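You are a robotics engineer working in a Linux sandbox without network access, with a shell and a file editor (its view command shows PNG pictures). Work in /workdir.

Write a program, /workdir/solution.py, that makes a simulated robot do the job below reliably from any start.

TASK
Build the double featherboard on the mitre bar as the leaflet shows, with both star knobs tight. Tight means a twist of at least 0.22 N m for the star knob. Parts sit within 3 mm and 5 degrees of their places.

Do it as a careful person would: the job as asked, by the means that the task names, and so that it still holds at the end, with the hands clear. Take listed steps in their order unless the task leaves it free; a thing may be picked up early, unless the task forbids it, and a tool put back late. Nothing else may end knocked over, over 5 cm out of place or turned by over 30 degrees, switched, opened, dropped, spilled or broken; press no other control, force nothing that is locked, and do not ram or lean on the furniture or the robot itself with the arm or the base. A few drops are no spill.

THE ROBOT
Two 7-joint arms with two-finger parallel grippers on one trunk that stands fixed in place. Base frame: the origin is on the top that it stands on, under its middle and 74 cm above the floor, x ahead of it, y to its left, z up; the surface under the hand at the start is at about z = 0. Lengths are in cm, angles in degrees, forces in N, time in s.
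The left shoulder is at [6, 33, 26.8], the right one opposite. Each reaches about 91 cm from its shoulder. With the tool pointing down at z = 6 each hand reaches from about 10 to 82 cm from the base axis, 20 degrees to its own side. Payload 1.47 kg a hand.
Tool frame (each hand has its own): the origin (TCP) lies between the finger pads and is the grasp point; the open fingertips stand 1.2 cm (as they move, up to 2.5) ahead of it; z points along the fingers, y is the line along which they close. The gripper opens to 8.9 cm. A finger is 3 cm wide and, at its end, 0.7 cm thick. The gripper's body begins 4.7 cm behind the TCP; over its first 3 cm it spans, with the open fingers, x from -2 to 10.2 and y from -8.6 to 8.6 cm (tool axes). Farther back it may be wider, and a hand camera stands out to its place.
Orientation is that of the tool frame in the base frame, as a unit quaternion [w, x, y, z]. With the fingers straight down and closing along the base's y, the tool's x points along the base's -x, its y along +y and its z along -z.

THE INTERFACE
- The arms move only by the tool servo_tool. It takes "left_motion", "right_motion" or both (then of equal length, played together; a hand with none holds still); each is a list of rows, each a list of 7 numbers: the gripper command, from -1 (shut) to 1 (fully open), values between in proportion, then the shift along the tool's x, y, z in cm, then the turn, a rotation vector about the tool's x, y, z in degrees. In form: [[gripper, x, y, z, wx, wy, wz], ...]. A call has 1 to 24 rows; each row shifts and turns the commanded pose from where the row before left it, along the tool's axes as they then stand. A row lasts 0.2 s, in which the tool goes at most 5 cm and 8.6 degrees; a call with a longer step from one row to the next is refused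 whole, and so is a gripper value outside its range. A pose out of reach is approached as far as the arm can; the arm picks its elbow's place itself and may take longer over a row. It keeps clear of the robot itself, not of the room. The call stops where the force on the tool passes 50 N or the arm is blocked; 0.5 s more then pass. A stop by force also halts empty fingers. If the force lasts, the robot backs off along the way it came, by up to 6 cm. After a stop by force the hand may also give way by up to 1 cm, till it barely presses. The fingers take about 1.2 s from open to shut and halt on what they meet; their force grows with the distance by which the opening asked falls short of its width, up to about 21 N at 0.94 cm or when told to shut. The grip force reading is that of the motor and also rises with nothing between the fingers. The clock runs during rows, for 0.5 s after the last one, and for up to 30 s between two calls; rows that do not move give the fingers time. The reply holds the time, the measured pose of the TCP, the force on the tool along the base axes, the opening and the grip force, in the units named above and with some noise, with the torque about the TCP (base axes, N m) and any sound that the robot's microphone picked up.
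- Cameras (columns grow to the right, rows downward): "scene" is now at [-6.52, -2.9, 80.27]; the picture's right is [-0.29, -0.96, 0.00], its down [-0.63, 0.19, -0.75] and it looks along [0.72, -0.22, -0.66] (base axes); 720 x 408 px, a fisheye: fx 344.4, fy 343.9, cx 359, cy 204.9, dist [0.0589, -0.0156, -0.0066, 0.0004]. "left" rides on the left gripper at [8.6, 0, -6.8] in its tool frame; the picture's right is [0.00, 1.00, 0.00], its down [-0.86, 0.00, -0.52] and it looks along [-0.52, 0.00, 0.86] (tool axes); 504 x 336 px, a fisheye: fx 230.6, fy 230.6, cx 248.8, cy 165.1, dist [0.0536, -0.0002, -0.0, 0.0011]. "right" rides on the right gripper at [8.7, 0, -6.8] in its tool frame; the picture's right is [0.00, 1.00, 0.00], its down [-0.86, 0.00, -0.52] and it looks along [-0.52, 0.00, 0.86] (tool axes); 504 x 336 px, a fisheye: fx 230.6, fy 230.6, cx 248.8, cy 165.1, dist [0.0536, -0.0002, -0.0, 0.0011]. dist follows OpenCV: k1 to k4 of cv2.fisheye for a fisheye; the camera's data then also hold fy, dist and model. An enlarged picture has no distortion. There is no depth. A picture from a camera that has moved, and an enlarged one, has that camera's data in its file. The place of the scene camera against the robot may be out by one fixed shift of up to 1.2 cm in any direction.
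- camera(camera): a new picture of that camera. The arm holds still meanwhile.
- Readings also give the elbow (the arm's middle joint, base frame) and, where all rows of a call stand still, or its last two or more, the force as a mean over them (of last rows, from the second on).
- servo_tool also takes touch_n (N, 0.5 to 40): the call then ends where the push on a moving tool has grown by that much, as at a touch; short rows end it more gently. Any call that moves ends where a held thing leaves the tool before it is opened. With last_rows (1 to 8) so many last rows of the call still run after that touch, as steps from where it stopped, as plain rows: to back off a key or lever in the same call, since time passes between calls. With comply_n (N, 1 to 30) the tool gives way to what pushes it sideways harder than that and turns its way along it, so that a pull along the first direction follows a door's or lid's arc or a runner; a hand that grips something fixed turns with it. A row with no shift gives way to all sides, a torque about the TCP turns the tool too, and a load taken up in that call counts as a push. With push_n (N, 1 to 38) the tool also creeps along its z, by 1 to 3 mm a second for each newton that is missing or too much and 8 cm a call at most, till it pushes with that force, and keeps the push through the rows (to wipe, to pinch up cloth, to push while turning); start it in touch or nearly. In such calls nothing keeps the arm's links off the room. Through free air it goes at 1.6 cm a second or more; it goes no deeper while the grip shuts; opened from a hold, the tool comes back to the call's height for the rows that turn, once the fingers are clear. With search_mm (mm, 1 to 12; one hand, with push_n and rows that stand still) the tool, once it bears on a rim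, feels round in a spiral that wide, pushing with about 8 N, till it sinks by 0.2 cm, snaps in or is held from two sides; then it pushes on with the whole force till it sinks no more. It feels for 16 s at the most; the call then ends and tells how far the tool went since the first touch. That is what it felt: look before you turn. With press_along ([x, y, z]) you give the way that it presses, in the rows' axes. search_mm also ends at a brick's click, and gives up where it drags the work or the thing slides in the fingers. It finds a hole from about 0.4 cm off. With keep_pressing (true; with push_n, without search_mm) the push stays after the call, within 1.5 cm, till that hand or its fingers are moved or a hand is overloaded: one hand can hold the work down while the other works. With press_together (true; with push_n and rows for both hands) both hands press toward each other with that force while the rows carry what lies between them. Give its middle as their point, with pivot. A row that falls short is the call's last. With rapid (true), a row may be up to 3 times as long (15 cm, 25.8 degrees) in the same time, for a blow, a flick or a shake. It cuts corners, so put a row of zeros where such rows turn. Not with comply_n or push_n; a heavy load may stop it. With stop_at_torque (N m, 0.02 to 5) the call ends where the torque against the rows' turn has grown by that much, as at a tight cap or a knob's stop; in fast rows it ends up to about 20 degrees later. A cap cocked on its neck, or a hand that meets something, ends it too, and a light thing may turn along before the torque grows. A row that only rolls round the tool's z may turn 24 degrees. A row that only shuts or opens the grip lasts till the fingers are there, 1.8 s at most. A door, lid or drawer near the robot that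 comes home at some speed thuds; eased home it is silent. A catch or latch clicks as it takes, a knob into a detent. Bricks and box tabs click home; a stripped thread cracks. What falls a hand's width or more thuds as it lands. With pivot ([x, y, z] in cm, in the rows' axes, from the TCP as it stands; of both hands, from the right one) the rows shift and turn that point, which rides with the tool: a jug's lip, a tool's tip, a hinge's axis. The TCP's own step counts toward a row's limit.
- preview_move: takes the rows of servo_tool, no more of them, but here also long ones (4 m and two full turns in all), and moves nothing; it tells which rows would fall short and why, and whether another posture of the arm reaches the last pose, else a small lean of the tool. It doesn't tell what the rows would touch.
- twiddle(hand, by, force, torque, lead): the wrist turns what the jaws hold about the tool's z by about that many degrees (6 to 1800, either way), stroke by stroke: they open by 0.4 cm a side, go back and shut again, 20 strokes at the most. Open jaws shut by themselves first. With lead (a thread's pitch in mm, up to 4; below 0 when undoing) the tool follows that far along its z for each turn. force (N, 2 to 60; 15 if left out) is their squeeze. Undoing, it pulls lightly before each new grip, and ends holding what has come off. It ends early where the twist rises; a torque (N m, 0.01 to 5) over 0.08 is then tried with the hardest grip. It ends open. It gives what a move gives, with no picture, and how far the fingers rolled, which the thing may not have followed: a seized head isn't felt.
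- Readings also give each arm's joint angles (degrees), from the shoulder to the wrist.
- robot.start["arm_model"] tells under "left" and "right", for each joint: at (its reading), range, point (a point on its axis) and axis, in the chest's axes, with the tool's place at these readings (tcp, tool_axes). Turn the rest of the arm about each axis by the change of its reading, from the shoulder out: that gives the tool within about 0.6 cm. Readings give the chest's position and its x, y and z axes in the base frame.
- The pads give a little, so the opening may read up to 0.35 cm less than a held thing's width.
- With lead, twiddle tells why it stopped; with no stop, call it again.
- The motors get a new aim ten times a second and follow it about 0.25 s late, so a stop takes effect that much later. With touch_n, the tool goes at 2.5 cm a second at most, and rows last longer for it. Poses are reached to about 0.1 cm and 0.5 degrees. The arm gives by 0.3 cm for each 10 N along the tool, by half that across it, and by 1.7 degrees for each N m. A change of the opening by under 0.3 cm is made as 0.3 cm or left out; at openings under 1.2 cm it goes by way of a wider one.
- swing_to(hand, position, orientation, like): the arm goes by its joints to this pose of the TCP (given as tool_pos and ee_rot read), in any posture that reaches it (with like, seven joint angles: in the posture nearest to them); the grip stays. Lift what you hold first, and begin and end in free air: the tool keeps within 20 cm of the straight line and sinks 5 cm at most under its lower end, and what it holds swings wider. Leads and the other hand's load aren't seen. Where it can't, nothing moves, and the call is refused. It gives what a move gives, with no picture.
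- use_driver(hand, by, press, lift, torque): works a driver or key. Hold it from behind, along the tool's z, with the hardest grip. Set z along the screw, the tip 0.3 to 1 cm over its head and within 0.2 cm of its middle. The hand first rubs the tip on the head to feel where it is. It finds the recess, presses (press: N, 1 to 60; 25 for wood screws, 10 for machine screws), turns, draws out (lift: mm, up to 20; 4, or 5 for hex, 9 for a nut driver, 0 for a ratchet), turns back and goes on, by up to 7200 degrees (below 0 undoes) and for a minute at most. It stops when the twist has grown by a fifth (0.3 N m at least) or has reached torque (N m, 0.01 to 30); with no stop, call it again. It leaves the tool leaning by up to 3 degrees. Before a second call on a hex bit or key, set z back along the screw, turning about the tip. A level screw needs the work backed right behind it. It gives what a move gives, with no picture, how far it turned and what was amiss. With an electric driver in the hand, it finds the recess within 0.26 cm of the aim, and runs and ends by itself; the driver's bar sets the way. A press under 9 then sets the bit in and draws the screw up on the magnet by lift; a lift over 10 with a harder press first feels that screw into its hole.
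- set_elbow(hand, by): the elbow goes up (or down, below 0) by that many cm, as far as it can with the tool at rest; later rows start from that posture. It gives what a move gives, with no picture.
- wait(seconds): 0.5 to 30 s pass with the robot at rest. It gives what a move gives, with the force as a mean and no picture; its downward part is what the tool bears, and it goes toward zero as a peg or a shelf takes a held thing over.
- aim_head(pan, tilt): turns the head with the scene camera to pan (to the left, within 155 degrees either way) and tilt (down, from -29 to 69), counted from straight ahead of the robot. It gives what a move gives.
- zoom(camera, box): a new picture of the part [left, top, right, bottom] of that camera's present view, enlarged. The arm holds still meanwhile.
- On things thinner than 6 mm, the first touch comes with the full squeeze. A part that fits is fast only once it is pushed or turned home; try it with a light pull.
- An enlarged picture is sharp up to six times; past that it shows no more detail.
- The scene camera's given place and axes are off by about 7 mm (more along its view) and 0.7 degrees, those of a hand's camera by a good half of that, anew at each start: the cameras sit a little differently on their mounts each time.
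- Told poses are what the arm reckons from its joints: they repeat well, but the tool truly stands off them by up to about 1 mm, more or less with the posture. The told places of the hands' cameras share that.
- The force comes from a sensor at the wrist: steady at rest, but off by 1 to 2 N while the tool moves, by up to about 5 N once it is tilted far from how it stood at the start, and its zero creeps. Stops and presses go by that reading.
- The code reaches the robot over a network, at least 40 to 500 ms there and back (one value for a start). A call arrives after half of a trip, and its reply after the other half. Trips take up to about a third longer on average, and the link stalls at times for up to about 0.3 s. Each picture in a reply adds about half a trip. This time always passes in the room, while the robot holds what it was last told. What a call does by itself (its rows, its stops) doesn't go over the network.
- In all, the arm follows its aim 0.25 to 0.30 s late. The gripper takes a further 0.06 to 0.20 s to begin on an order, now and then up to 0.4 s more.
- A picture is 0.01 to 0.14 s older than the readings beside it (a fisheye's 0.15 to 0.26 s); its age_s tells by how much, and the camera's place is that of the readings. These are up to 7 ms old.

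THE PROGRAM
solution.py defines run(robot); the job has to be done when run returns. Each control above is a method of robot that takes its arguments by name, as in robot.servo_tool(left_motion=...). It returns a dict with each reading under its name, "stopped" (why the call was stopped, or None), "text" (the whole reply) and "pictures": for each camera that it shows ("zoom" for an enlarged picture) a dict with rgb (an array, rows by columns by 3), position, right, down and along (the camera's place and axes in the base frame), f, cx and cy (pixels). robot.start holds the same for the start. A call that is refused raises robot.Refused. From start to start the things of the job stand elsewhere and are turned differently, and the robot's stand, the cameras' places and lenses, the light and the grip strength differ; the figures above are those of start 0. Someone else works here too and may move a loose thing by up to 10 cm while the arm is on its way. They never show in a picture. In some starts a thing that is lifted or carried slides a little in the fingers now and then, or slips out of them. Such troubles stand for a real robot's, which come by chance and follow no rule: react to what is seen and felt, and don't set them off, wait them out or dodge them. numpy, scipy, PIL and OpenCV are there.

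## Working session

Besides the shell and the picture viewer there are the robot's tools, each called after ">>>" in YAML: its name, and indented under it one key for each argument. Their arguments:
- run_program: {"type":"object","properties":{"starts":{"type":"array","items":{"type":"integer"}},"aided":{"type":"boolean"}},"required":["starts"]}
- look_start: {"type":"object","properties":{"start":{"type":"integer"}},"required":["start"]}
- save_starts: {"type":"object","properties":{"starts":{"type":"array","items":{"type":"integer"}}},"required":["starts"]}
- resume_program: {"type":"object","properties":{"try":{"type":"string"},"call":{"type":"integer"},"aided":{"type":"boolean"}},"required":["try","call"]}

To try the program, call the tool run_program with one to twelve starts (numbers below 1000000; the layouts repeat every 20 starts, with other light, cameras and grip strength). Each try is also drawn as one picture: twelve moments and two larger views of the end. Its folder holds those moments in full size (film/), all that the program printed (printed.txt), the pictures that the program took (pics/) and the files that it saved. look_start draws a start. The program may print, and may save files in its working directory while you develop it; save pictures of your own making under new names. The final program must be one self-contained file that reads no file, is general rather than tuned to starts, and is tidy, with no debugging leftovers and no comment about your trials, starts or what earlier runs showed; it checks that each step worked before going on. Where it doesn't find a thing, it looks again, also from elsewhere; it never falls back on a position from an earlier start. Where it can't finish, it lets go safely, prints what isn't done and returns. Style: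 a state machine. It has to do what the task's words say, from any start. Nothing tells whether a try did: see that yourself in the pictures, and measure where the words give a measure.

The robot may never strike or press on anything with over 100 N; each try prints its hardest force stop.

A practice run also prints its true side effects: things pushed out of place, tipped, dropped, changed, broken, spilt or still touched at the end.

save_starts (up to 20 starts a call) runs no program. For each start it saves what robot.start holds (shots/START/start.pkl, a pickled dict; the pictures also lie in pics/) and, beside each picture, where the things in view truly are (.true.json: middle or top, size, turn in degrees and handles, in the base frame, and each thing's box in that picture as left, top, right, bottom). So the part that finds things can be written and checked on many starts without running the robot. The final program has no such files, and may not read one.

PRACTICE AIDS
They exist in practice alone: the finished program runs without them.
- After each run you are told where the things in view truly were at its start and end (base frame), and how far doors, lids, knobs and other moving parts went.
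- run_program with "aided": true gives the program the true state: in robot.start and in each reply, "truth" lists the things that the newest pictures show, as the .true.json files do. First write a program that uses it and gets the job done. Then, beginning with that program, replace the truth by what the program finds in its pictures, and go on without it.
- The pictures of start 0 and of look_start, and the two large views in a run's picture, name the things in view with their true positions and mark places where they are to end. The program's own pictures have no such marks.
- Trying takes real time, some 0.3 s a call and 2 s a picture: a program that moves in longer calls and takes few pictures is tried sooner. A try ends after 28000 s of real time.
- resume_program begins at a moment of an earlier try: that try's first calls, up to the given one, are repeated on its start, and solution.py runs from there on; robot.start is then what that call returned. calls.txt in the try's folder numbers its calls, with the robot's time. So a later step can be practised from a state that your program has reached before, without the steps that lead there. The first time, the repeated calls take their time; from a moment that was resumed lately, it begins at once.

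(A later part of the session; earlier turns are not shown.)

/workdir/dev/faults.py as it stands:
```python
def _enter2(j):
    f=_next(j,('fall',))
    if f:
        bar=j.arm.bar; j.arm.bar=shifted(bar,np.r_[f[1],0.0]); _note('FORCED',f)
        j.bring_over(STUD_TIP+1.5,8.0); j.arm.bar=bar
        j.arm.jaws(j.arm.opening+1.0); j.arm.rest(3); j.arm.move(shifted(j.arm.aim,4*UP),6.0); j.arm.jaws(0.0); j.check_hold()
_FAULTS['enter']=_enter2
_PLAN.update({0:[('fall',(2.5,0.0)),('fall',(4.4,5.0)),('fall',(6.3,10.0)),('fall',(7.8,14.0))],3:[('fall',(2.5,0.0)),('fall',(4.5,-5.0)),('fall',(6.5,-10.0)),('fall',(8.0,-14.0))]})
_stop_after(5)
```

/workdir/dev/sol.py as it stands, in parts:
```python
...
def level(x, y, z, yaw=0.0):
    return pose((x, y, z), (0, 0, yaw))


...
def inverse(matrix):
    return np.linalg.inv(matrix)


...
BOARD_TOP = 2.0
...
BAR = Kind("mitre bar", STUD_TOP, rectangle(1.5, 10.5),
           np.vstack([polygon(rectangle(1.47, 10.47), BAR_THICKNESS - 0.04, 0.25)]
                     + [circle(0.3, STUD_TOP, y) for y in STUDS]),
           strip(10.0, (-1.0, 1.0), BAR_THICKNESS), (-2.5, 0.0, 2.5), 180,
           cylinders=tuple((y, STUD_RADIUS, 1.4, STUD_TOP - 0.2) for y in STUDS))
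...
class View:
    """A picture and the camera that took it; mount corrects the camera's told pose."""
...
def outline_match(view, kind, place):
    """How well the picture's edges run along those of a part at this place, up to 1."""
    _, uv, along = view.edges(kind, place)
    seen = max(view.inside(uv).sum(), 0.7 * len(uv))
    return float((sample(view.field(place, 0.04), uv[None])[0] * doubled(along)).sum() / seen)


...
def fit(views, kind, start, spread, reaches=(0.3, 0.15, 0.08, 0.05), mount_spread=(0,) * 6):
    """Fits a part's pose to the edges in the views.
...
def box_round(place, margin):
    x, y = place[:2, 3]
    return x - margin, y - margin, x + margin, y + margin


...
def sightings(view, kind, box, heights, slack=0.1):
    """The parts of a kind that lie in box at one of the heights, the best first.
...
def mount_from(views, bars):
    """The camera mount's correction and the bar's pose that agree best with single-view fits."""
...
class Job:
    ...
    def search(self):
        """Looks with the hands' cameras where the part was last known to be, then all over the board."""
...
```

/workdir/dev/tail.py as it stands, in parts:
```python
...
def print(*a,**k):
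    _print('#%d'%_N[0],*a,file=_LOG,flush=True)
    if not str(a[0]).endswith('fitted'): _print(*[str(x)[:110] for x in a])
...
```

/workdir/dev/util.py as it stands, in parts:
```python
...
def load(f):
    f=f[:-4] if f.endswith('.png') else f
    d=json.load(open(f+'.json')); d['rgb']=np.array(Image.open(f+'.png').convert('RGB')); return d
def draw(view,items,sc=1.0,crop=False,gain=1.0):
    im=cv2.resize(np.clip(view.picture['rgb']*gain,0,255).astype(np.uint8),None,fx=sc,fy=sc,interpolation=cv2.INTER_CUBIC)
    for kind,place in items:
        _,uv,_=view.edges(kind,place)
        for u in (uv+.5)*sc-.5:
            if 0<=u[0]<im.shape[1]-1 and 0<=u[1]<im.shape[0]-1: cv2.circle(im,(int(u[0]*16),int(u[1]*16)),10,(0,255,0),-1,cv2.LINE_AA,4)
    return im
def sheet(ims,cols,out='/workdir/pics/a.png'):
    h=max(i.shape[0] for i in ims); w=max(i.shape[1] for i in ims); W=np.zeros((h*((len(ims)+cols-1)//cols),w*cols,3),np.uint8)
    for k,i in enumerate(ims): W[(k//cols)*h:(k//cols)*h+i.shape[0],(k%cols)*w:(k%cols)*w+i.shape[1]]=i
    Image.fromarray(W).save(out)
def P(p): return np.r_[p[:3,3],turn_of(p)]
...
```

```bash
cd /workdir && grep -v truth runs/038_start6317/trace.txt | sed -n '246,255p' | cut -c1-460; ls runs/038_start6317/film; head -40 runs/038_start6317/log.txt | cut -c1-200; cat dev/build.sh | head -3; tail -c 300 dev/tail.py
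```

```text
246 servo_tool right 392.4 [28.92, -2.97, 13.32] F [0.2, -0.3, -0.7] T [0.06, 0.04, -0.01] w 2.4 e -36.3 j4 143.2 j7 -24.7 g 27.5  
247 servo_tool right 394.9 [28.9, -2.94, 12.32] F [0.5, -0.3, 0.5] T [0.11, 0.05, -0.02] w 2.4 e -35.4 j4 144.0 j7 -25.8 g 28.0 stopped in row 10 (right hand): the force on the tool changed by as much as was asked; the commanded pose now lies on the row's line, as far along as the tool g 
248 servo_tool right 396.2 [28.9, -2.96, 13.93] F [0.4, -0.2, -0.8] T [0.05, 0.05, -0.01] w 2.4 e -36.68 j4 142.8 j7 -24.5 g 27.3  
249 servo_tool right 397.5 [28.91, -2.97, 13.91] F [0.3, -0.3, -0.7] T [0.06, 0.05, -0.01] w 2.4 e -36.68 j4 142.8 j7 -24.5 g 27.8  
250 servo_tool right 399.2 [28.91, -2.97, 13.91] F [0.4, -0.4, -0.7] T [0.07, 0.07, -0.01] w 2.4 e -36.68 j4 142.8 j7 -24.5 g 27.7  
251 servo_tool right 401.1 [28.92, -2.99, 15.92] F [0.2, -0.3, -0.7] T [0.05, 0.04, -0.02] w 2.4 e -38.1 j4 141.3 j7 -22.8 g 27.9  
252 servo_tool right 402.2 [28.87, -2.96, 20.04] F [0.3, -0.3, -0.7] T [0.08, 0.06, -0.02] w 2.4 e -39.99 j4 137.1 j7 -21.7 g 27.9  
253 servo_tool right 404.2 [36.55, 9.68, 19.45] F [-1.8, -10.1, -5.9] T [0.94, -0.2, 0.12] w 2.4 e -20.1 j4 108.0 j7 -49.0 g 28.1  
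254 servo_tool right 405.5 [36.56, 9.71, 19.47] F [-0.8, -9.0, -6.1] T [0.81, -0.1, 0.09] w 2.4 e -20.1 j4 107.9 j7 -49.0 g 28.3  
255 servo_tool right 407.2 [36.54, 9.7, 19.47] F [-2.4, -10.7, -6.4] T [1.0, -0.27, 0.14] w 2.4 e -19.99 j4 107.8 j7 -49.0 g 27.7  
00_0s.png
01_20s.png
02_44s.png
03_69s.png
04_115s.png
05_147s.png
06_184s.png
07_229s.png
08_283s.png
09_352s.png
10_434s.png
11_523s.png
#0 > find_bar 
  #22 calibrated <28.51 -2.89 2.00|0.0 0.0 0.2> <0.24 0.08 0.96|-0.2 -0.0 -0.0>
  #41 calibrated <28.87 -3.16 2.00|0.0 0.0 1.0> <0.25 0.08 0.01|-0.2 -0.2 -0.8>
  #41 calibrated <28.87 -3.16 2.00|0.0 0.0 1.0> <0.25 0.08 0.01|-0.2 -0.2 -0.8>
#41 > survey 
  #48 loose  [clamp <41.69 -3.13 2.03|0.0 0.0 1.6> m0.94 t1.04 star k<30.32 -23.47 2.03|0.0 0.0 0.4> m0.82 t1.00 maple <41.61 -27.33 2.01|0.0 0.0 -2.0> m0.77 t1.73 star k<30.44 -31.15 2.03|0.0 0.0 0.7
  #48 loose  [spacer<31.55 23.27 2.00|0.0 0.0 0.0> m0.96 t0.92 thick <25.07 17.11 3.21|0.0 0.0 0.0> m0.89 t1.11 spacer<31.66 17.21 2.01|0.0 0.0 0.0> m0.95 t0.82 thick <25.52 23.57 2.01|0.0 0.0 0.0> m0
  #48 resting <51.55 -47.02 1.87|17.0 -27.3 32.4> [0.27]
  #48 resting <53.08 -48.65 0.86|8.0 -27.5 31.4> [0.21]
  #48 resting <49.97 -45.96 3.58|26.8 -6.0 31.8> [0.17]
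  #48 resting <50.04 -45.44 3.72|32.3 -22.9 31.8> [0.25]
  #48 resting <50.37 -45.85 2.90|23.6 -25.0 32.1> [0.26]
  #48 resting <52.60 -48.61 0.43|4.6 -14.0 32.6> [0.23]
  #48 resting <37.51 -26.76 2.81|44.1 -3.5 169.5> [0.38]
  #48 resting <36.74 -26.08 3.84|44.5 10.4 169.1> [0.37]
  #48 resting <35.47 -26.39 4.85|47.5 22.0 167.3> [0.31]
  #48 resting <36.99 -26.15 3.81|45.1 -13.9 169.5> [0.30]
  #48 resting <37.67 -26.55 2.99|-21.9 -1.6 174.3> [0.26]
  #48 resting <38.09 -26.67 2.00|0.0 0.0 174.3> [0.29]
  #48 resting <51.43 -21.10 2.78|-51.7 1.2 -169.8> [0.39]
  #48 resting <51.48 -21.63 3.83|-48.5 10.2 -170.5> [0.40]
  #48 resting <50.99 -22.21 3.88|-47.0 -11.7 -170.7> [0.31]
  #48 resting <50.01 -21.51 4.88|-47.0 23.2 -169.2> [0.28]
  #48 resting <51.74 -22.08 2.00|-0.0 -0.0 -179.0> [0.26]
  #48 resting <50.77 -22.15 2.44|-26.1 0.8 -176.1> [0.24]
  #48 resting <51.80 -7.07 2.80|-45.1 -0.9 -173.8> [0.47]
  #48 resting <50.37 -6.67 3.86|-45.6 12.5 -173.0> [0.44]
  #48 resting <48.68 -6.21 4.85|-47.2 24.7 -170.3> [0.40]
  #48 resting <50.75 -7.26 3.86|-45.5 -12.7 -172.5> [0.38]
  #48 resting <48.28 -7.88 5.83|-46.6 37.2 -168.5> [0.32]
  #48 resting <49.48 -7.57 4.86|-46.2 -24.9 -171.2> [0.29]
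  #48 loose {'fallen': True} []
  #48 resting <40.68 22.38 2.00|0.0 0.0 5.1> [0.86]
  #48 resting <40.79 22.25 2.47|1.8 -12.7 3.7> [0.71]
  #48 resting <39.20 21.77 3.34|7.8 -0.4 4.3> [0.60]
  #48 resting <39.70 21.93 3.45|7.7 -14.6 4.1> [0.62]
  #48 resting <39.57 21.63 3.11|-8.8 0.9 3.8> [0.60]
  #48 resting <41.13 22.26 2.85|2.2 -29.5 3.6> [0.58]
  #48 resting <40.68 22.40 2.00|0.0 0.0 5.1> [0.86]
  #48 resting <40.94 22.32 2.43|0.1 -11.9 4.9> [0.67]
#!/bin/bash
# build.sh            -> clean solution.py
# build.sh dev [run/job_N.pkl|-] [faults.py] -> with logging tail, resume state and faults
Job.find_bar=Job.choose
        for a in j.arms: a.__dict__.setdefault('bumps',0)
        j.setbacks=(Setback,s.Refused)
        j.bench.__dict__.update({k:v for k,v in Bench().__dict__.items() if k not in j.bench.__dict__})
    else: j=Job(s)
    _J[0]=j; j.run(); print('max left elbow y',s.elbow)
```

View /workdir/runs/038_start6317/film.png

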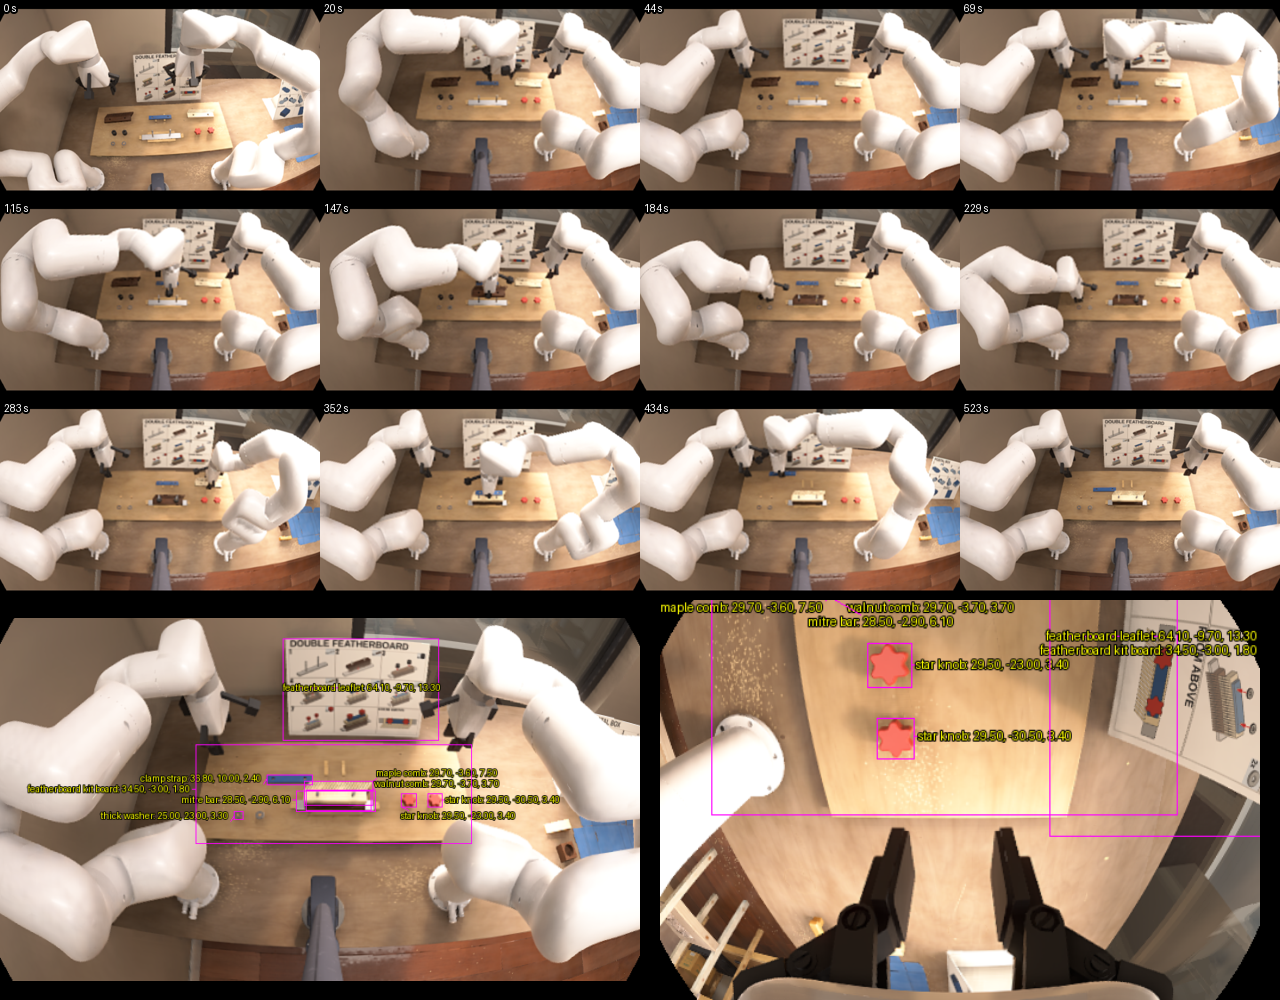

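```bash
cd /workdir && grep -h calibrated runs/0{13,19,22,27,33,34,35,38}*/log.txt | awk '!s[$0]++' | cut -c1-120 | head -70; grep truth runs/038_start6317/trace.txt | sed -n '2p;9p' | cut -c1-900
```

```text
  #22 calibrated <28.42 1.91 2.00|0.0 0.0 0.0> <0.45 0.16 -0.06|-0.3 0.2 -0.4>
  #41 calibrated <28.35 2.00 2.00|0.0 0.0 0.1> <0.21 0.06 0.80|-0.1 0.3 -0.1>
  #22 calibrated <28.55 -13.03 2.00|0.0 0.0 -0.1> <0.14 0.14 -0.09|-0.1 0.0 0.3>
  #41 calibrated <28.57 -12.94 2.00|0.0 0.0 -0.2> <0.18 -0.25 0.07|-0.7 -0.3 0.4>
  #22 calibrated <28.53 6.95 2.00|0.0 0.0 0.0> <0.27 0.25 -0.75|-0.2 0.4 -0.3>
  #41 calibrated <28.52 6.94 2.00|0.0 0.0 -0.0> <0.74 -0.25 0.26|0.0 -0.1 0.3>
  #22 calibrated <28.46 -2.87 2.00|0.0 0.0 -0.1> <0.03 -0.25 -0.74|-0.1 -0.4 0.2>
  #41 calibrated <28.64 -2.90 2.00|0.0 0.0 0.1> <-0.23 -0.18 0.29|-0.1 -0.2 -0.2>
  #22 calibrated <28.38 -3.02 2.00|0.0 0.0 0.0> <-0.11 -0.07 -0.14|-0.4 -0.3 0.2>
  #41 calibrated <28.43 -2.87 2.00|0.0 0.0 -0.0> <-0.09 -0.22 0.26|-0.0 -0.1 0.1>
  #22 calibrated <28.60 -3.01 2.00|0.0 0.0 0.0> <0.47 0.03 -0.14|0.3 0.1 0.1>
  #41 calibrated <28.47 -3.03 2.00|0.0 0.0 0.0> <-0.27 -0.26 0.27|-0.5 0.2 -0.2>
  #22 calibrated <28.49 2.04 2.00|0.0 0.0 -0.1> <-0.26 -0.28 0.21|0.4 -0.1 0.3>
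  #41 calibrated <28.49 2.05 2.00|0.0 0.0 0.0> <0.04 -0.11 0.27|-0.3 -0.2 0.3>
  #22 calibrated <28.57 -2.98 2.00|0.0 0.0 -0.0> <0.48 0.02 0.36|-0.2 0.1 -0.3>
  #41 calibrated <28.43 -3.03 2.00|0.0 0.0 0.1> <-0.20 -0.16 -0.58|-0.1 -0.2 -0.1>
  #22 calibrated <28.36 -8.00 2.00|0.0 0.0 -0.0> <-0.21 -0.34 0.13|-0.1 0.4 0.4>
  #41 calibrated <28.56 -7.85 2.00|0.0 0.0 0.2> <-0.49 0.22 -0.37|-0.7 -0.3 -0.3>
  #22 calibrated <28.51 -3.10 2.00|0.0 0.0 -0.0> <0.25 -0.00 -0.35|-0.1 0.2 0.0>
  #41 calibrated <28.44 -3.01 2.00|0.0 0.0 -0.0> <-0.12 0.24 0.28|0.1 -0.1 -0.1>
  #22 calibrated <28.51 -2.89 2.00|0.0 0.0 -0.1> <0.22 -0.19 0.25|0.5 -0.0 0.4>
  #41 calibrated <28.55 -3.00 2.00|0.0 0.0 0.2> <-0.33 0.18 -0.41|-0.2 0.4 -0.3>
  #22 calibrated <28.37 -2.94 2.00|0.0 0.0 -0.1> <-0.04 0.03 -0.38|-0.0 0.1 0.2>
  #41 calibrated <28.49 -2.98 2.00|0.0 0.0 0.2> <0.12 -0.03 -1.25|-0.2 -0.3 -0.2>
  #22 calibrated <28.40 -2.89 2.00|0.0 0.0 -0.0> <0.25 0.08 -0.32|-0.0 -0.1 -0.1>
  #41 calibrated <28.58 -2.92 2.00|0.0 0.0 0.1> <0.20 -0.19 0.07|-0.5 -0.2 0.2>
  #22 calibrated <28.40 -3.00 2.00|0.0 0.0 0.0> <0.27 0.17 -0.07|0.0 0.1 -0.2>
  #41 calibrated <28.52 -2.92 2.00|0.0 0.0 0.1> <0.13 -0.18 -0.03|0.1 -0.3 0.0>
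  #22 calibrated <28.46 -2.95 2.00|0.0 0.0 0.1> <-0.01 -0.54 -0.38|-0.2 -0.2 -0.1>
  #41 calibrated <28.57 -2.95 2.00|0.0 0.0 -0.0> <-0.41 0.15 -0.59|-0.1 -0.2 0.8>
  #22 calibrated <28.50 -13.06 2.00|0.0 0.0 0.0> <0.16 -0.48 -0.71|0.1 0.5 -0.4>
  #41 calibrated <28.44 -12.98 2.00|0.0 0.0 -0.1> <0.03 0.13 0.60|-0.4 -0.1 0.5>
  #22 calibrated <28.57 -3.10 2.00|0.0 0.0 -0.0> <-0.01 -0.21 0.59|-0.5 -0.3 -0.3>
  #41 calibrated <28.44 -3.05 2.00|0.0 0.0 0.0> <-0.14 0.29 -0.01|-0.2 -0.2 -0.1>
  #22 calibrated <28.63 -7.93 2.00|0.0 0.0 0.1> <0.03 -0.23 -0.23|-0.1 -0.4 0.2>
  #41 calibrated <28.56 -8.05 2.00|0.0 0.0 0.1> <0.24 0.14 0.93|-0.0 0.1 -0.4>
  #22 calibrated <28.43 -2.95 2.00|0.0 0.0 -0.0> <0.19 0.09 -0.03|-0.3 0.3 -0.1>
  #41 calibrated <28.54 -2.96 2.00|0.0 0.0 0.0> <-0.06 0.10 0.76|0.0 -0.2 -0.1>
  #22 calibrated <28.67 -2.97 2.00|0.0 0.0 0.0> <-0.49 -0.06 0.13|-0.2 0.1 -0.3>
  #41 calibrated <28.48 -3.06 2.00|0.0 0.0 0.0> <-0.01 0.16 0.09|-0.5 0.3 0.1>
  #22 calibrated <28.38 -2.97 2.00|0.0 0.0 -0.1> <-0.40 -0.04 -0.14|0.2 0.1 0.0>
  #41 calibrated <28.51 -2.93 2.00|0.0 0.0 -0.1> <0.51 -0.04 0.29|-0.5 -0.0 -0.2>
  #22 calibrated <28.62 2.12 2.00|0.0 0.0 0.2> <-0.23 0.51 0.05|-0.4 0.1 -0.1>
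  #41 calibrated <28.58 1.98 2.00|0.0 0.0 0.0> <-0.35 -0.18 0.46|-0.0 -0.0 0.2>
  #22 calibrated <28.54 -3.06 2.00|0.0 0.0 0.1> <-0.05 0.14 -0.08|-0.1 0.2 -0.1>
  #41 calibrated <28.44 -3.02 2.00|0.0 0.0 0.1> <-0.19 0.18 -0.52|-0.1 -0.2 0.0>
  #22 calibrated <28.45 6.93 2.00|0.0 0.0 -0.2> <0.10 0.14 0.05|-0.3 0.0 0.6>
  #41 calibrated <28.47 7.05 2.00|0.0 0.0 0.0> <-0.28 0.04 -1.02|-0.4 -0.3 0.6>
  #22 calibrated <28.63 2.12 2.00|0.0 0.0 0.1> <-0.21 0.48 0.07|-0.4 0.0 -0.1>
  #41 calibrated <28.59 1.98 2.00|0.0 0.0 0.1> <-0.39 -0.18 0.44|0.0 0.1 0.2>
  #22 calibrated <28.53 -3.06 2.00|0.0 0.0 0.0> <-0.04 0.15 -0.10|-0.1 0.1 0.1>
  #41 calibrated <28.43 -3.02 2.00|0.0 0.0 0.0> <-0.15 0.19 -0.51|-0.1 -0.3 0.1>
  #22 calibrated <28.45 6.93 2.00|0.0 0.0 -0.1> <0.12 0.15 0.08|-0.2 0.0 0.6>
  #41 calibrated <28.47 7.05 2.00|0.0 0.0 0.1> <-0.34 0.04 -1.02|-0.5 -0.1 0.5>
  #22 calibrated <28.61 2.15 2.00|0.0 0.0 -0.1> <-0.14 0.53 0.07|-0.3 -0.1 0.0>
  #41 calibrated <28.58 1.97 2.00|0.0 0.0 0.1> <-0.40 -0.21 0.46|-0.1 0.1 0.2>
  #22 calibrated <28.45 6.94 2.00|0.0 0.0 -0.2> <0.11 0.13 0.05|-0.3 0.0 0.6>
  #41 calibrated <28.46 7.05 2.00|0.0 0.0 0.1> <-0.35 0.05 -1.01|-0.4 -0.1 0.5>
  #22 calibrated <28.37 6.95 2.00|0.0 0.0 0.1> <0.19 -0.46 -0.15|-0.2 -0.2 -0.2>
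  #41 calibrated <28.48 7.02 2.00|0.0 0.0 0.3> <-0.06 -0.59 -0.10|-0.0 0.1 -0.7>
  #22 calibrated <28.44 2.18 2.00|0.0 0.0 -0.1> <0.05 -0.14 -1.31|0.2 0.2 0.4>
  #41 calibrated <28.57 2.09 2.00|0.0 0.0 0.2> <-0.21 0.48 -0.10|-0.1 -0.1 -0.0>
  #22 calibrated <28.51 -2.89 2.00|0.0 0.0 0.2> <0.24 0.08 0.96|-0.2 -0.0 -0.0>
  #41 calibrated <28.87 -3.16 2.00|0.0 0.0 1.0> <0.25 0.08 0.01|-0.2 -0.2 -0.8>
   truth [('walnut comb', [41.7, 21.3, 2.8], -86.0, 0), ('maple comb', [41.7, -27.8, 2.8], -93.0, 0), ('clamp strap', [40.5, -3.0, 3.2], -90.0, 0), ('spacer', [31.5, 17.0, 3.1], -90.0, 0), ('thick washer', [25.0, 17.0, 3.3], -90.0, 0), ('spacer', [31.5, 23.0, 3.1], -90.0, 0), ('thick washer', [25.0, 23.0, 3.3], -90.0, 0), ('star knob', [29.5, -23.0, 3.4], -90.0, 0), ('star knob', [29.5, -30.5, 3.4], -90.0, 0), ('mitre bar', [28.5, -3.0, 6.1], -90.0, 0)]
   truth [('walnut comb', [41.7, 21.3, 2.8], -86.0, 0), ('maple comb', [41.7, -27.8, 2.8], -93.0, 0), ('clamp strap', [40.5, -3.0, 3.2], -90.0, 0), ('spacer', [31.5, 17.0, 3.1], -90.0, 0), ('thick washer', [25.0, 17.0, 3.3], -90.0, 0), ('spacer', [31.5, 23.0, 3.1], -90.0, 0), ('thick washer', [25.0, 23.0, 3.3], -90.0, 0), ('star knob', [29.5, -23.0, 3.4], -90.0, 0), ('star knob', [29.5, -30.5, 3.4], -90.0, 0), ('mitre bar', [28.5, -3.0, 6.1], -90.0, 0)]
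```

```bash
cd /workdir/dev && cat > t_cal2.py <<'E'
from util import *
import sys
R=sys.argv[1]; R=glob.glob('/workdir/runs/'+R+'*')[0]
fs=sorted(glob.glob(R+'/pics/*_zoom.png'))[1:13]
y0=float(sys.argv[2])
bb=level(28.5,y0,2,0)
ims=[]
for side,ff in (('left',fs[:6]),('right',fs[6:])):
    views=[];bars=[]
    for f in ff:
        view=View(load(f))
        found=sightings(view,BAR,box_round(bb,4),BOARD_TOP+np.array([-1,0,1]),1.0)
        if found:
            place=fit([view],BAR,found[0].place,(0.3,0.3,0.3,0.7,0.7,1),(0.2,0.1))[0]
            place=place@level(0,0,0,0 if place[:3,1]@bb[:3,1]>0 else 180)
            views.append(view);bars.append(place)
            print(side,f[-12:],P(place),'%.2f'%outline_match(view,BAR,place))
    mount,bar=mount_from(views,bars); print(' first',P(mount),P(bar))
    for v in views: v.pose=v.told@mount
    bar,change=fit(views,BAR,bar,(0.2,0.2,0,0,0,0.3),(0.15,0.08,0.05),(0.2,)*6)
    print(' final',P(mount@change),P(bar),np.array([outline_match(v,BAR,bar) for v in views]))
    for v in views:
        p=fit([v],BAR,bar,(0.3,0.3,0.3,0.7,0.7,1),(0.2,0.1,0.05))[0]
        print('   resid',P(inverse(bar)@p),'%.2f'%outline_match(v,BAR,p))
        if side=='right': ims.append(draw(v,[(BAR,bar)]))
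sheet(ims,3)
E
python3 t_cal2.py 038_start6317 -3
```

```text
left 008_zoom.png [28.089 -3.456  2.72  -0.181  0.232  0.139] 0.81
left 012_zoom.png [29.092 -3.252  2.795 -0.063 -0.135  0.213] 0.81
left 016_zoom.png [29.114 -2.557  2.719 -0.022 -0.231  0.278] 0.83
left 020_zoom.png [28.598 -2.149  2.806  0.135 -0.154  0.194] 0.88
left 024_zoom.png [28.372 -2.75   1.358 -0.309 -0.018  0.211] 0.67
left 028_zoom.png [28.733 -3.528  2.762 -0.096  0.061  0.197] 0.83
 first [ 0.156  0.178  0.962  0.013  0.171 -0.054] [28.489 -2.875  2.     0.     0.     0.339]
 final [ 0.21   0.095  0.952 -0.176  0.053 -0.03 ] [28.509 -2.891  2.     0.     0.     0.291] [0.802 0.805 0.827 0.889 0.866 0.83 ]
   resid [-0.016 -0.014 -0.042 -0.095  0.135 -0.125] 0.81
   resid [-0.    -0.002  0.189  0.324 -0.048 -0.029] 0.77
   resid [-0.002 -0.007 -0.011 -0.084 -0.058  0.057] 0.83
   resid [ 0.026  0.056  0.057 -0.048 -0.168 -0.055] 0.88
   resid [ 0.007 -0.044  0.045 -0.227  0.052 -0.032] 0.87
   resid [-0.013  0.007  0.067  0.109  0.141 -0.059] 0.83
right 033_zoom.png [28.705 -3.079  1.95   0.15  -0.542  0.549] 0.90
right 037_zoom.png [29.007 -3.061  2.024 -0.155 -0.937  0.336] 0.93
right 041_zoom.png [29.072 -3.178  1.864 -0.329 -0.647  0.411] 0.82
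right 045_zoom.png [29.132 -3.249  2.209 -0.314 -0.73   0.29 ] 0.91
right 049_zoom.png [28.751 -2.928  1.975  0.101 -0.837  0.498] 0.86
right 053_zoom.png [28.782 -3.113  2.299 -0.211 -0.427  0.208] 0.79
 first [ 0.279 -0.056  0.104 -0.425 -0.405 -0.605] [28.857 -3.162  2.     0.     0.     0.707]
 final [ 0.265  0.004  0.033 -0.356 -0.274 -0.729] [28.866 -3.164  2.     0.     0.     0.918] [0.89  0.913 0.721 0.747 0.829 0.847]
   resid [ 0.076  0.024  0.052 -0.544 -0.532  0.164] 0.90
   resid [ 0.049 -0.038 -0.009 -0.083 -0.324 -0.031] 0.93
   resid [-0.001 -0.09  -0.032  0.263 -0.535  0.007] 0.83
   resid [0.009 0.063 0.196 0.168 0.156 0.02 ] 0.83
   resid [ 0.01   0.022  0.043 -0.235 -0.364 -0.015] 0.85
   resid [ 0.02  -0.085 -0.091 -0.464 -0.419 -0.144] 0.89
```

```bash
cd /workdir && sed -n '/#148 studs/,/#248/p' runs/038_start6317/log.txt | grep -v '^#.* > ' | cut -c1-220; python3 - <<'E'
import re,ast
L=open('/workdir/runs/038_start6317/trace.txt').read().split('\n')
last=None
for i,l in enumerate(L):
    if re.match(r'\d+ (servo|swing)',l): last=l
    if l.startswith('   truth'):
        n=int(L[i-1].split()[0])
        if 150<n<250:
            T=ast.literal_eval(l[9:])
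            print(n,re.search(r'\[.*?\]',last).group(0),[(t[0][:5],t[1],t[2],t[3]) for t in T if t[0][:5] in('mitre','clamp' if n>190 else 'maple')])
E
```

```text
  #148 studs <28.44 -2.87 2.00|0.0 0.0 0.2>
  #154 studs <28.76 -3.16 2.00|0.0 0.0 1.1>
  #158 loose  [maple <40.68 -27.32 2.07|0.0 0.0 -2.2> m0.98 t1.58]
  #163 resting <40.65 -27.28 2.00|0.0 0.0 -2.0> [0.97 0.94]
  #167 held <0.05 -1.30 2.24|-0.0 0.1 89.8> <0.13 -1.13 2.22|-0.4 -0.4 90.7> 0.96 maple  ref
  #174 held <0.05 -1.13 2.24|-0.4 -0.4 90.7> <0.05 -1.10 2.22|-0.4 -0.2 90.8> 0.92 maple  
  #176 sunk 9.93 seat 6.73 True [0.40 -0.40 -0.60]
  #179 held <0.05 -1.10 2.22|-0.4 -0.2 90.8> <0.05 -1.10 2.22|-0.4 -0.2 90.7> 0.92 maple  
  #181 sunk 9.38 seat 6.73 False [0.30 -0.10 -0.90]
  #182 sunk 7.18 seat 6.73 False [0.50 -3.50 0.20]
  #183 sunk 6.64 seat 6.73 True [0.10 -0.90 0.20]
  #190 verify <0.12 0.05 -0.03|0.0 0.0 -0.2> 0.87 absent: [0.10]
#190 maple comb fitted
  #191 studs <28.83 -3.10 2.00|0.0 0.0 0.9>
  #195 loose  [clamp <40.45 -2.83 2.83|0.0 0.0 0.9> m0.96 t1.01]
  #201 resting <40.45 -2.87 2.80|0.0 0.0 0.9> [0.96 0.47]
  #201 resting <40.45 -3.23 1.94|-1.6 -0.0 0.9> [0.85 0.39]
  #201 resting <40.45 -2.39 4.53|0.0 0.0 0.9> [0.31 0.43]
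  #205 held <-0.00 -0.04 2.18|-0.3 0.3 90.1> <-0.20 0.06 2.17|-0.3 0.5 90.8> 0.94 clamp  ref
  #210 held <-0.00 0.06 2.18|-0.3 0.5 90.8> <-0.01 0.09 2.16|-0.2 0.6 90.9> 0.88 clamp  
  #212 sunk 10.13 seat 8.33 True [-0.50 -0.30 0.50]
  #215 held <-0.01 0.09 2.16|-0.2 0.6 90.9> <-0.01 0.09 2.16|0.0 0.4 90.9> 0.87 clamp  
  #217 sunk 10.14 seat 8.33 True [0.20 0.10 0.30]
  #220 held <-0.01 0.09 2.16|0.0 0.4 90.9> <-0.02 0.09 2.17|0.1 0.4 90.9> 0.87 clamp  
  #222 sunk 10.17 seat 8.33 True [0.20 -0.30 0.30]
  #225 held <-0.02 0.09 2.17|0.1 0.4 90.9> <-0.02 0.09 2.17|0.2 0.3 90.9> 0.87 clamp  
  #227 sunk 10.12 seat 8.33 True [0.40 -0.10 0.10]
  #230 held <-0.02 0.09 2.17|0.2 0.3 90.9> <-0.02 0.09 2.18|0.3 0.2 90.9> 0.88 clamp  
  #232 sunk 10.16 seat 8.33 True [0.50 -0.50 0.40]
  #235 held <-0.02 0.09 2.18|0.3 0.2 90.9> <-0.02 0.09 2.17|0.4 0.2 90.9> 0.87 clamp  
  #237 sunk 10.16 seat 8.33 True [0.10 -0.80 1.00]
  #240 held <-0.02 0.09 2.17|0.4 0.2 90.9> <-0.02 0.09 2.17|0.4 0.2 90.9> 0.88 clamp  
  #242 sunk 10.15 seat 8.33 True [0.10 -0.20 0.70]
  #245 held <-0.02 0.09 2.17|0.4 0.2 90.9> <-0.02 0.09 2.17|0.4 0.3 90.9> 0.88 clamp  
  #247 sunk 10.15 seat 8.33 True [0.50 -0.30 0.50]
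#248 the clamp strap does not go onto the studs
154 [28.83, -3.21, 16.01] [('maple', [41.7, -27.8, 2.8], -93.0, 0), ('mitre', [28.5, -3.0, 6.1], -90.0, 0)]
158 [42.76, -27.35, 19.99] [('maple', [41.7, -27.8, 2.8], -93.0, 0), ('mitre', [28.5, -3.0, 6.1], -90.0, 0)]
163 [41.92, -27.36, 7.87] [('maple', [41.7, -27.8, 2.8], -93.0, 0), ('mitre', [28.5, -3.0, 6.1], -90.0, 0)]
167 [41.94, -27.36, 4.24] [('maple', [41.9, -27.9, 2.8], -92.0, 0), ('mitre', [28.5, -3.0, 6.1], -90.0, 0)]
174 [29.89, -3.18, 13.98] [('maple', [29.7, -3.6, 12.6], -90.0, 1), ('mitre', [28.5, -3.0, 6.1], -90.0, 0)]
179 [29.88, -3.21, 14.03] [('maple', [29.7, -3.6, 12.7], -90.0, 1), ('mitre', [28.5, -2.9, 6.1], -90.0, 0)]
190 [28.79, -3.23, 15.99] [('maple', [29.7, -3.6, 7.5], -90.0, 1), ('mitre', [28.5, -2.9, 6.1], -90.0, 0)]
191 [28.79, -3.23, 15.99] [('clamp', [40.5, -3.0, 3.2], -90.0, 0), ('mitre', [28.5, -2.9, 6.1], -90.0, 0)]
195 [41.77, -3.14, 20.04] [('clamp', [40.5, -3.0, 3.2], -90.0, 0), ('mitre', [28.5, -2.9, 6.1], -90.0, 0)]
201 [40.49, -2.89, 8.53] [('clamp', [40.5, -3.0, 3.2], -90.0, 0), ('mitre', [28.5, -2.9, 6.1], -90.0, 0)]
205 [40.48, -2.87, 4.98] [('clamp', [40.5, -3.0, 3.2], -89.0, 0), ('mitre', [28.5, -2.9, 6.1], -90.0, 0)]
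210 [28.79, -3.14, 13.92] [('clamp', [29.0, -3.4, 12.2], -90.0, 0), ('mitre', [28.5, -2.9, 6.1], -90.0, 0)]
215 [28.73, -3.1, 13.94] [('clamp', [29.0, -3.4, 12.2], -90.0, 1), ('mitre', [28.5, -2.9, 6.1], -90.0, 0)]
220 [28.77, -3.1, 13.93] [('clamp', [29.0, -3.4, 12.2], -90.0, 1), ('mitre', [28.5, -2.9, 6.1], -90.0, 0)]
225 [28.71, -2.84, 13.88] [('clamp', [28.9, -3.1, 12.2], -90.0, 0), ('mitre', [28.5, -2.9, 6.1], -90.0, 0)]
230 [28.75, -3.29, 13.95] [('clamp', [28.9, -3.6, 12.2], -91.0, 1), ('mitre', [28.5, -2.9, 6.1], -90.0, 0)]
235 [28.54, -2.96, 13.9] [('clamp', [28.7, -3.2, 12.2], -90.0, 1), ('mitre', [28.5, -2.9, 6.1], -90.0, 0)]
240 [28.87, -3.14, 13.92] [('clamp', [29.1, -3.4, 12.2], -90.0, 1), ('mitre', [28.5, -2.9, 6.1], -90.0, 0)]
245 [28.57, -3.19, 13.95] [('clamp', [28.8, -3.5, 12.2], -90.0, 1), ('mitre', [28.5, -2.9, 6.1], -90.0, 0)]
```

```bash
cd /workdir && grep -v truth runs/038_start6317/trace.txt | sed -n '149,213p' | awk '/servo|swing/' | sed -E 's/F \[[^]]*\] T \[[^]]*\] //' | cut -c1-110
```

```text
149 servo_tool left 259.2 [28.44, -2.91, 20.03] w 8.9 e 25.6 j4 128.4 j7 -49.6 g 0.1  
150 swing_to left 260.9 [35.93, 23.85, 23.95] w 8.9 e 26.91 j4 143.7 j7 -89.0 g 0.1  
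151 swing_to right 262.8 [28.85, -3.11, 19.98] w 8.9 e -29.7 j4 137.7 j7 -54.0 g 0.0  
152 servo_tool right 263.9 [28.82, -3.21, 15.97] w 8.9 e -29.3 j4 141.9 j7 -52.6 g 0.0  
153 servo_tool right 265.0 [28.83, -3.21, 16.01] w 8.9 e -29.3 j4 141.9 j7 -52.7 g 0.0  
155 servo_tool right 266.5 [28.86, -3.23, 20.03] w 8.9 e -29.9 j4 138.0 j7 -53.9 g 0.1  
156 swing_to right 268.9 [42.76, -27.35, 19.99] w 8.9 e -26.61 j4 138.8 j7 -92.1 g 0.0  
157 servo_tool right 270.0 [42.76, -27.35, 19.99] w 8.9 e -26.61 j4 138.8 j7 -92.1 g 0.0  
159 servo_tool right 272.5 [42.76, -27.23, 19.99] w 7.2 e -26.61 j4 138.7 j7 -91.9 g 0.2  
160 servo_tool right 274.6 [41.85, -27.38, 14.98] w 7.2 e -27.39 j4 145.2 j7 -90.8 g 0.1  
161 servo_tool right 278.3 [41.92, -27.36, 7.87] w 7.2 e -30.49 j4 149.8 j7 -84.4 g 0.0  
162 servo_tool right 279.4 [41.92, -27.36, 7.87] w 7.2 e -30.49 j4 149.8 j7 -84.4 g 0.0  
164 servo_tool right 280.7 [41.94, -27.37, 7.78] w 7.2 e -30.61 j4 149.9 j7 -84.2 g 0.0  
165 servo_tool right 283.1 [41.87, -27.36, 4.2] w 7.2 e -33.01 j4 151.0 j7 -76.6 g 0.1  
166 servo_tool right 285.2 [41.94, -27.36, 4.24] w 5.6 e -32.99 j4 150.9 j7 -76.1 g 26.8  
168 servo_tool right 286.8 [41.89, -27.26, 5.76] w 5.6 e -31.79 j4 150.7 j7 -79.9 g 27.0  
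169 servo_tool right 288.1 [41.88, -27.28, 8.62] w 5.6 e -30.08 j4 149.6 j7 -84.9 g 27.4  
170 servo_tool right 289.5 [39.34, -22.25, 8.59] w 5.6 e -28.29 j4 151.9 j7 -80.9 g 27.5  
171 servo_tool right 291.0 [39.4, -22.26, 14.09] w 5.6 e -26.71 j4 148.1 j7 -84.8 g 27.5  
172 servo_tool right 293.9 [29.84, -3.15, 13.96] w 5.6 e -26.1 j4 142.1 j7 -60.6 g 26.9  
173 servo_tool right 295.0 [29.89, -3.18, 13.98] w 5.6 e -26.1 j4 142.1 j7 -60.7 g 27.6  
175 servo_tool right 296.2 [29.91, -3.2, 13.48] w 5.6 e -26.01 j4 142.2 j7 -59.4 g 27.7  
176 servo_tool right 299.6 [29.94, -3.25, 12.14] w 5.6 e -25.69 j4 142.9 j7 -58.6 g 27.3 stopped in row 14 (ri
177 servo_tool right 301.1 [29.9, -3.22, 14.05] w 5.6 e -26.0 j4 141.9 j7 -60.1 g 27.4  
178 servo_tool right 302.1 [29.88, -3.21, 14.03] w 5.6 e -26.0 j4 141.9 j7 -60.1 g 27.4  
180 servo_tool right 303.3 [29.86, -3.24, 13.45] w 5.6 e -25.92 j4 142.7 j7 -59.8 g 27.6  
181 servo_tool right 306.6 [29.85, -3.28, 11.6] w 5.6 e -25.9 j4 144.0 j7 -58.4 g 27.3  
182 servo_tool right 308.3 [29.88, -3.27, 9.4] w 5.6 e -25.7 j4 145.3 j7 -56.3 g 27.3  
183 servo_tool right 310.8 [29.87, -3.31, 8.86] w 5.6 e -25.7 j4 145.7 j7 -55.4 g 27.1 stopped in row 9 (right
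184 servo_tool right 312.1 [29.87, -3.19, 8.83] w 6.78 e -25.7 j4 145.5 j7 -55.1 g 0.1  
185 servo_tool right 313.0 [29.87, -3.19, 8.84] w 6.78 e -25.7 j4 145.5 j7 -55.1 g 0.1  
186 servo_tool right 314.8 [29.78, -3.24, 15.99] w 6.78 e -26.29 j4 140.7 j7 -60.3 g 0.1  
187 servo_tool right 316.1 [29.78, -3.24, 15.97] w 8.9 e -26.29 j4 140.7 j7 -60.3 g 0.1  
188 servo_tool right 317.0 [28.78, -3.23, 15.99] w 8.9 e -26.52 j4 141.1 j7 -60.6 g 0.0  
189 servo_tool right 318.1 [28.79, -3.23, 15.99] w 8.9 e -26.52 j4 141.0 j7 -60.6 g 0.1  
192 servo_tool right 319.8 [28.78, -3.19, 20.01] w 8.9 e -26.7 j4 137.2 j7 -61.7 g 0.1  
193 swing_to right 323.5 [41.79, -3.17, 20.03] w 8.9 e -27.09 j4 120.5 j7 -57.1 g 0.2  
194 servo_tool right 324.6 [41.77, -3.14, 20.04] w 8.9 e -27.09 j4 120.4 j7 -57.2 g 0.1  
196 servo_tool right 326.1 [40.46, -2.79, 20.03] w 8.9 e -30.81 j4 122.2 j7 -47.2 g 0.0  
197 servo_tool right 327.8 [40.47, -2.78, 20.02] w 4.03 e -30.7 j4 122.2 j7 -47.3 g 0.1  
198 servo_tool right 328.9 [40.48, -2.9, 15.02] w 4.03 e -24.5 j4 126.3 j7 -59.8 g 0.1  
199 servo_tool right 332.4 [40.47, -2.9, 8.51] w 4.03 e -19.5 j4 129.1 j7 -69.2 g 0.0  
200 servo_tool right 333.5 [40.49, -2.89, 8.53] w 4.03 e -19.5 j4 129.1 j7 -69.1 g 0.0  
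202 servo_tool right 334.8 [40.49, -2.89, 8.53] w 4.03 e -19.5 j4 129.1 j7 -69.1 g 0.1  
203 servo_tool right 337.3 [40.47, -2.88, 4.97] w 4.03 e -17.3 j4 129.6 j7 -73.1 g 0.1  
204 servo_tool right 338.8 [40.48, -2.87, 4.98] w 2.4 e -17.3 j4 129.6 j7 -73.1 g 27.9  
206 servo_tool right 340.4 [40.43, -2.91, 6.55] w 2.4 e -18.4 j4 129.7 j7 -71.0 g 27.7  
207 servo_tool right 342.1 [40.46, -2.85, 13.9] w 2.4 e -23.81 j4 127.1 j7 -61.0 g 27.7  
208 servo_tool right 343.9 [28.77, -3.16, 13.92] w 2.4 e -38.02 j4 143.5 j7 -20.3 g 28.3  
209 servo_tool right 345.1 [28.79, -3.14, 13.92] w 2.4 e -38.02 j4 143.4 j7 -20.3 g 28.3  
211 servo_tool right 346.2 [28.72, -3.11, 13.42] w 2.4 e -37.6 j4 143.9 j7 -20.6 g 28.1  
212 servo_tool right 349.3 [28.75, -3.11, 12.29] w 2.4 e -36.69 j4 144.8 j7 -21.9 g 28.3 stopped in row 12 (ri
213 servo_tool right 350.6 [28.73, -3.08, 13.98] w 2.4 e -37.7 j4 143.2 j7 -20.8 g 27.8  
```

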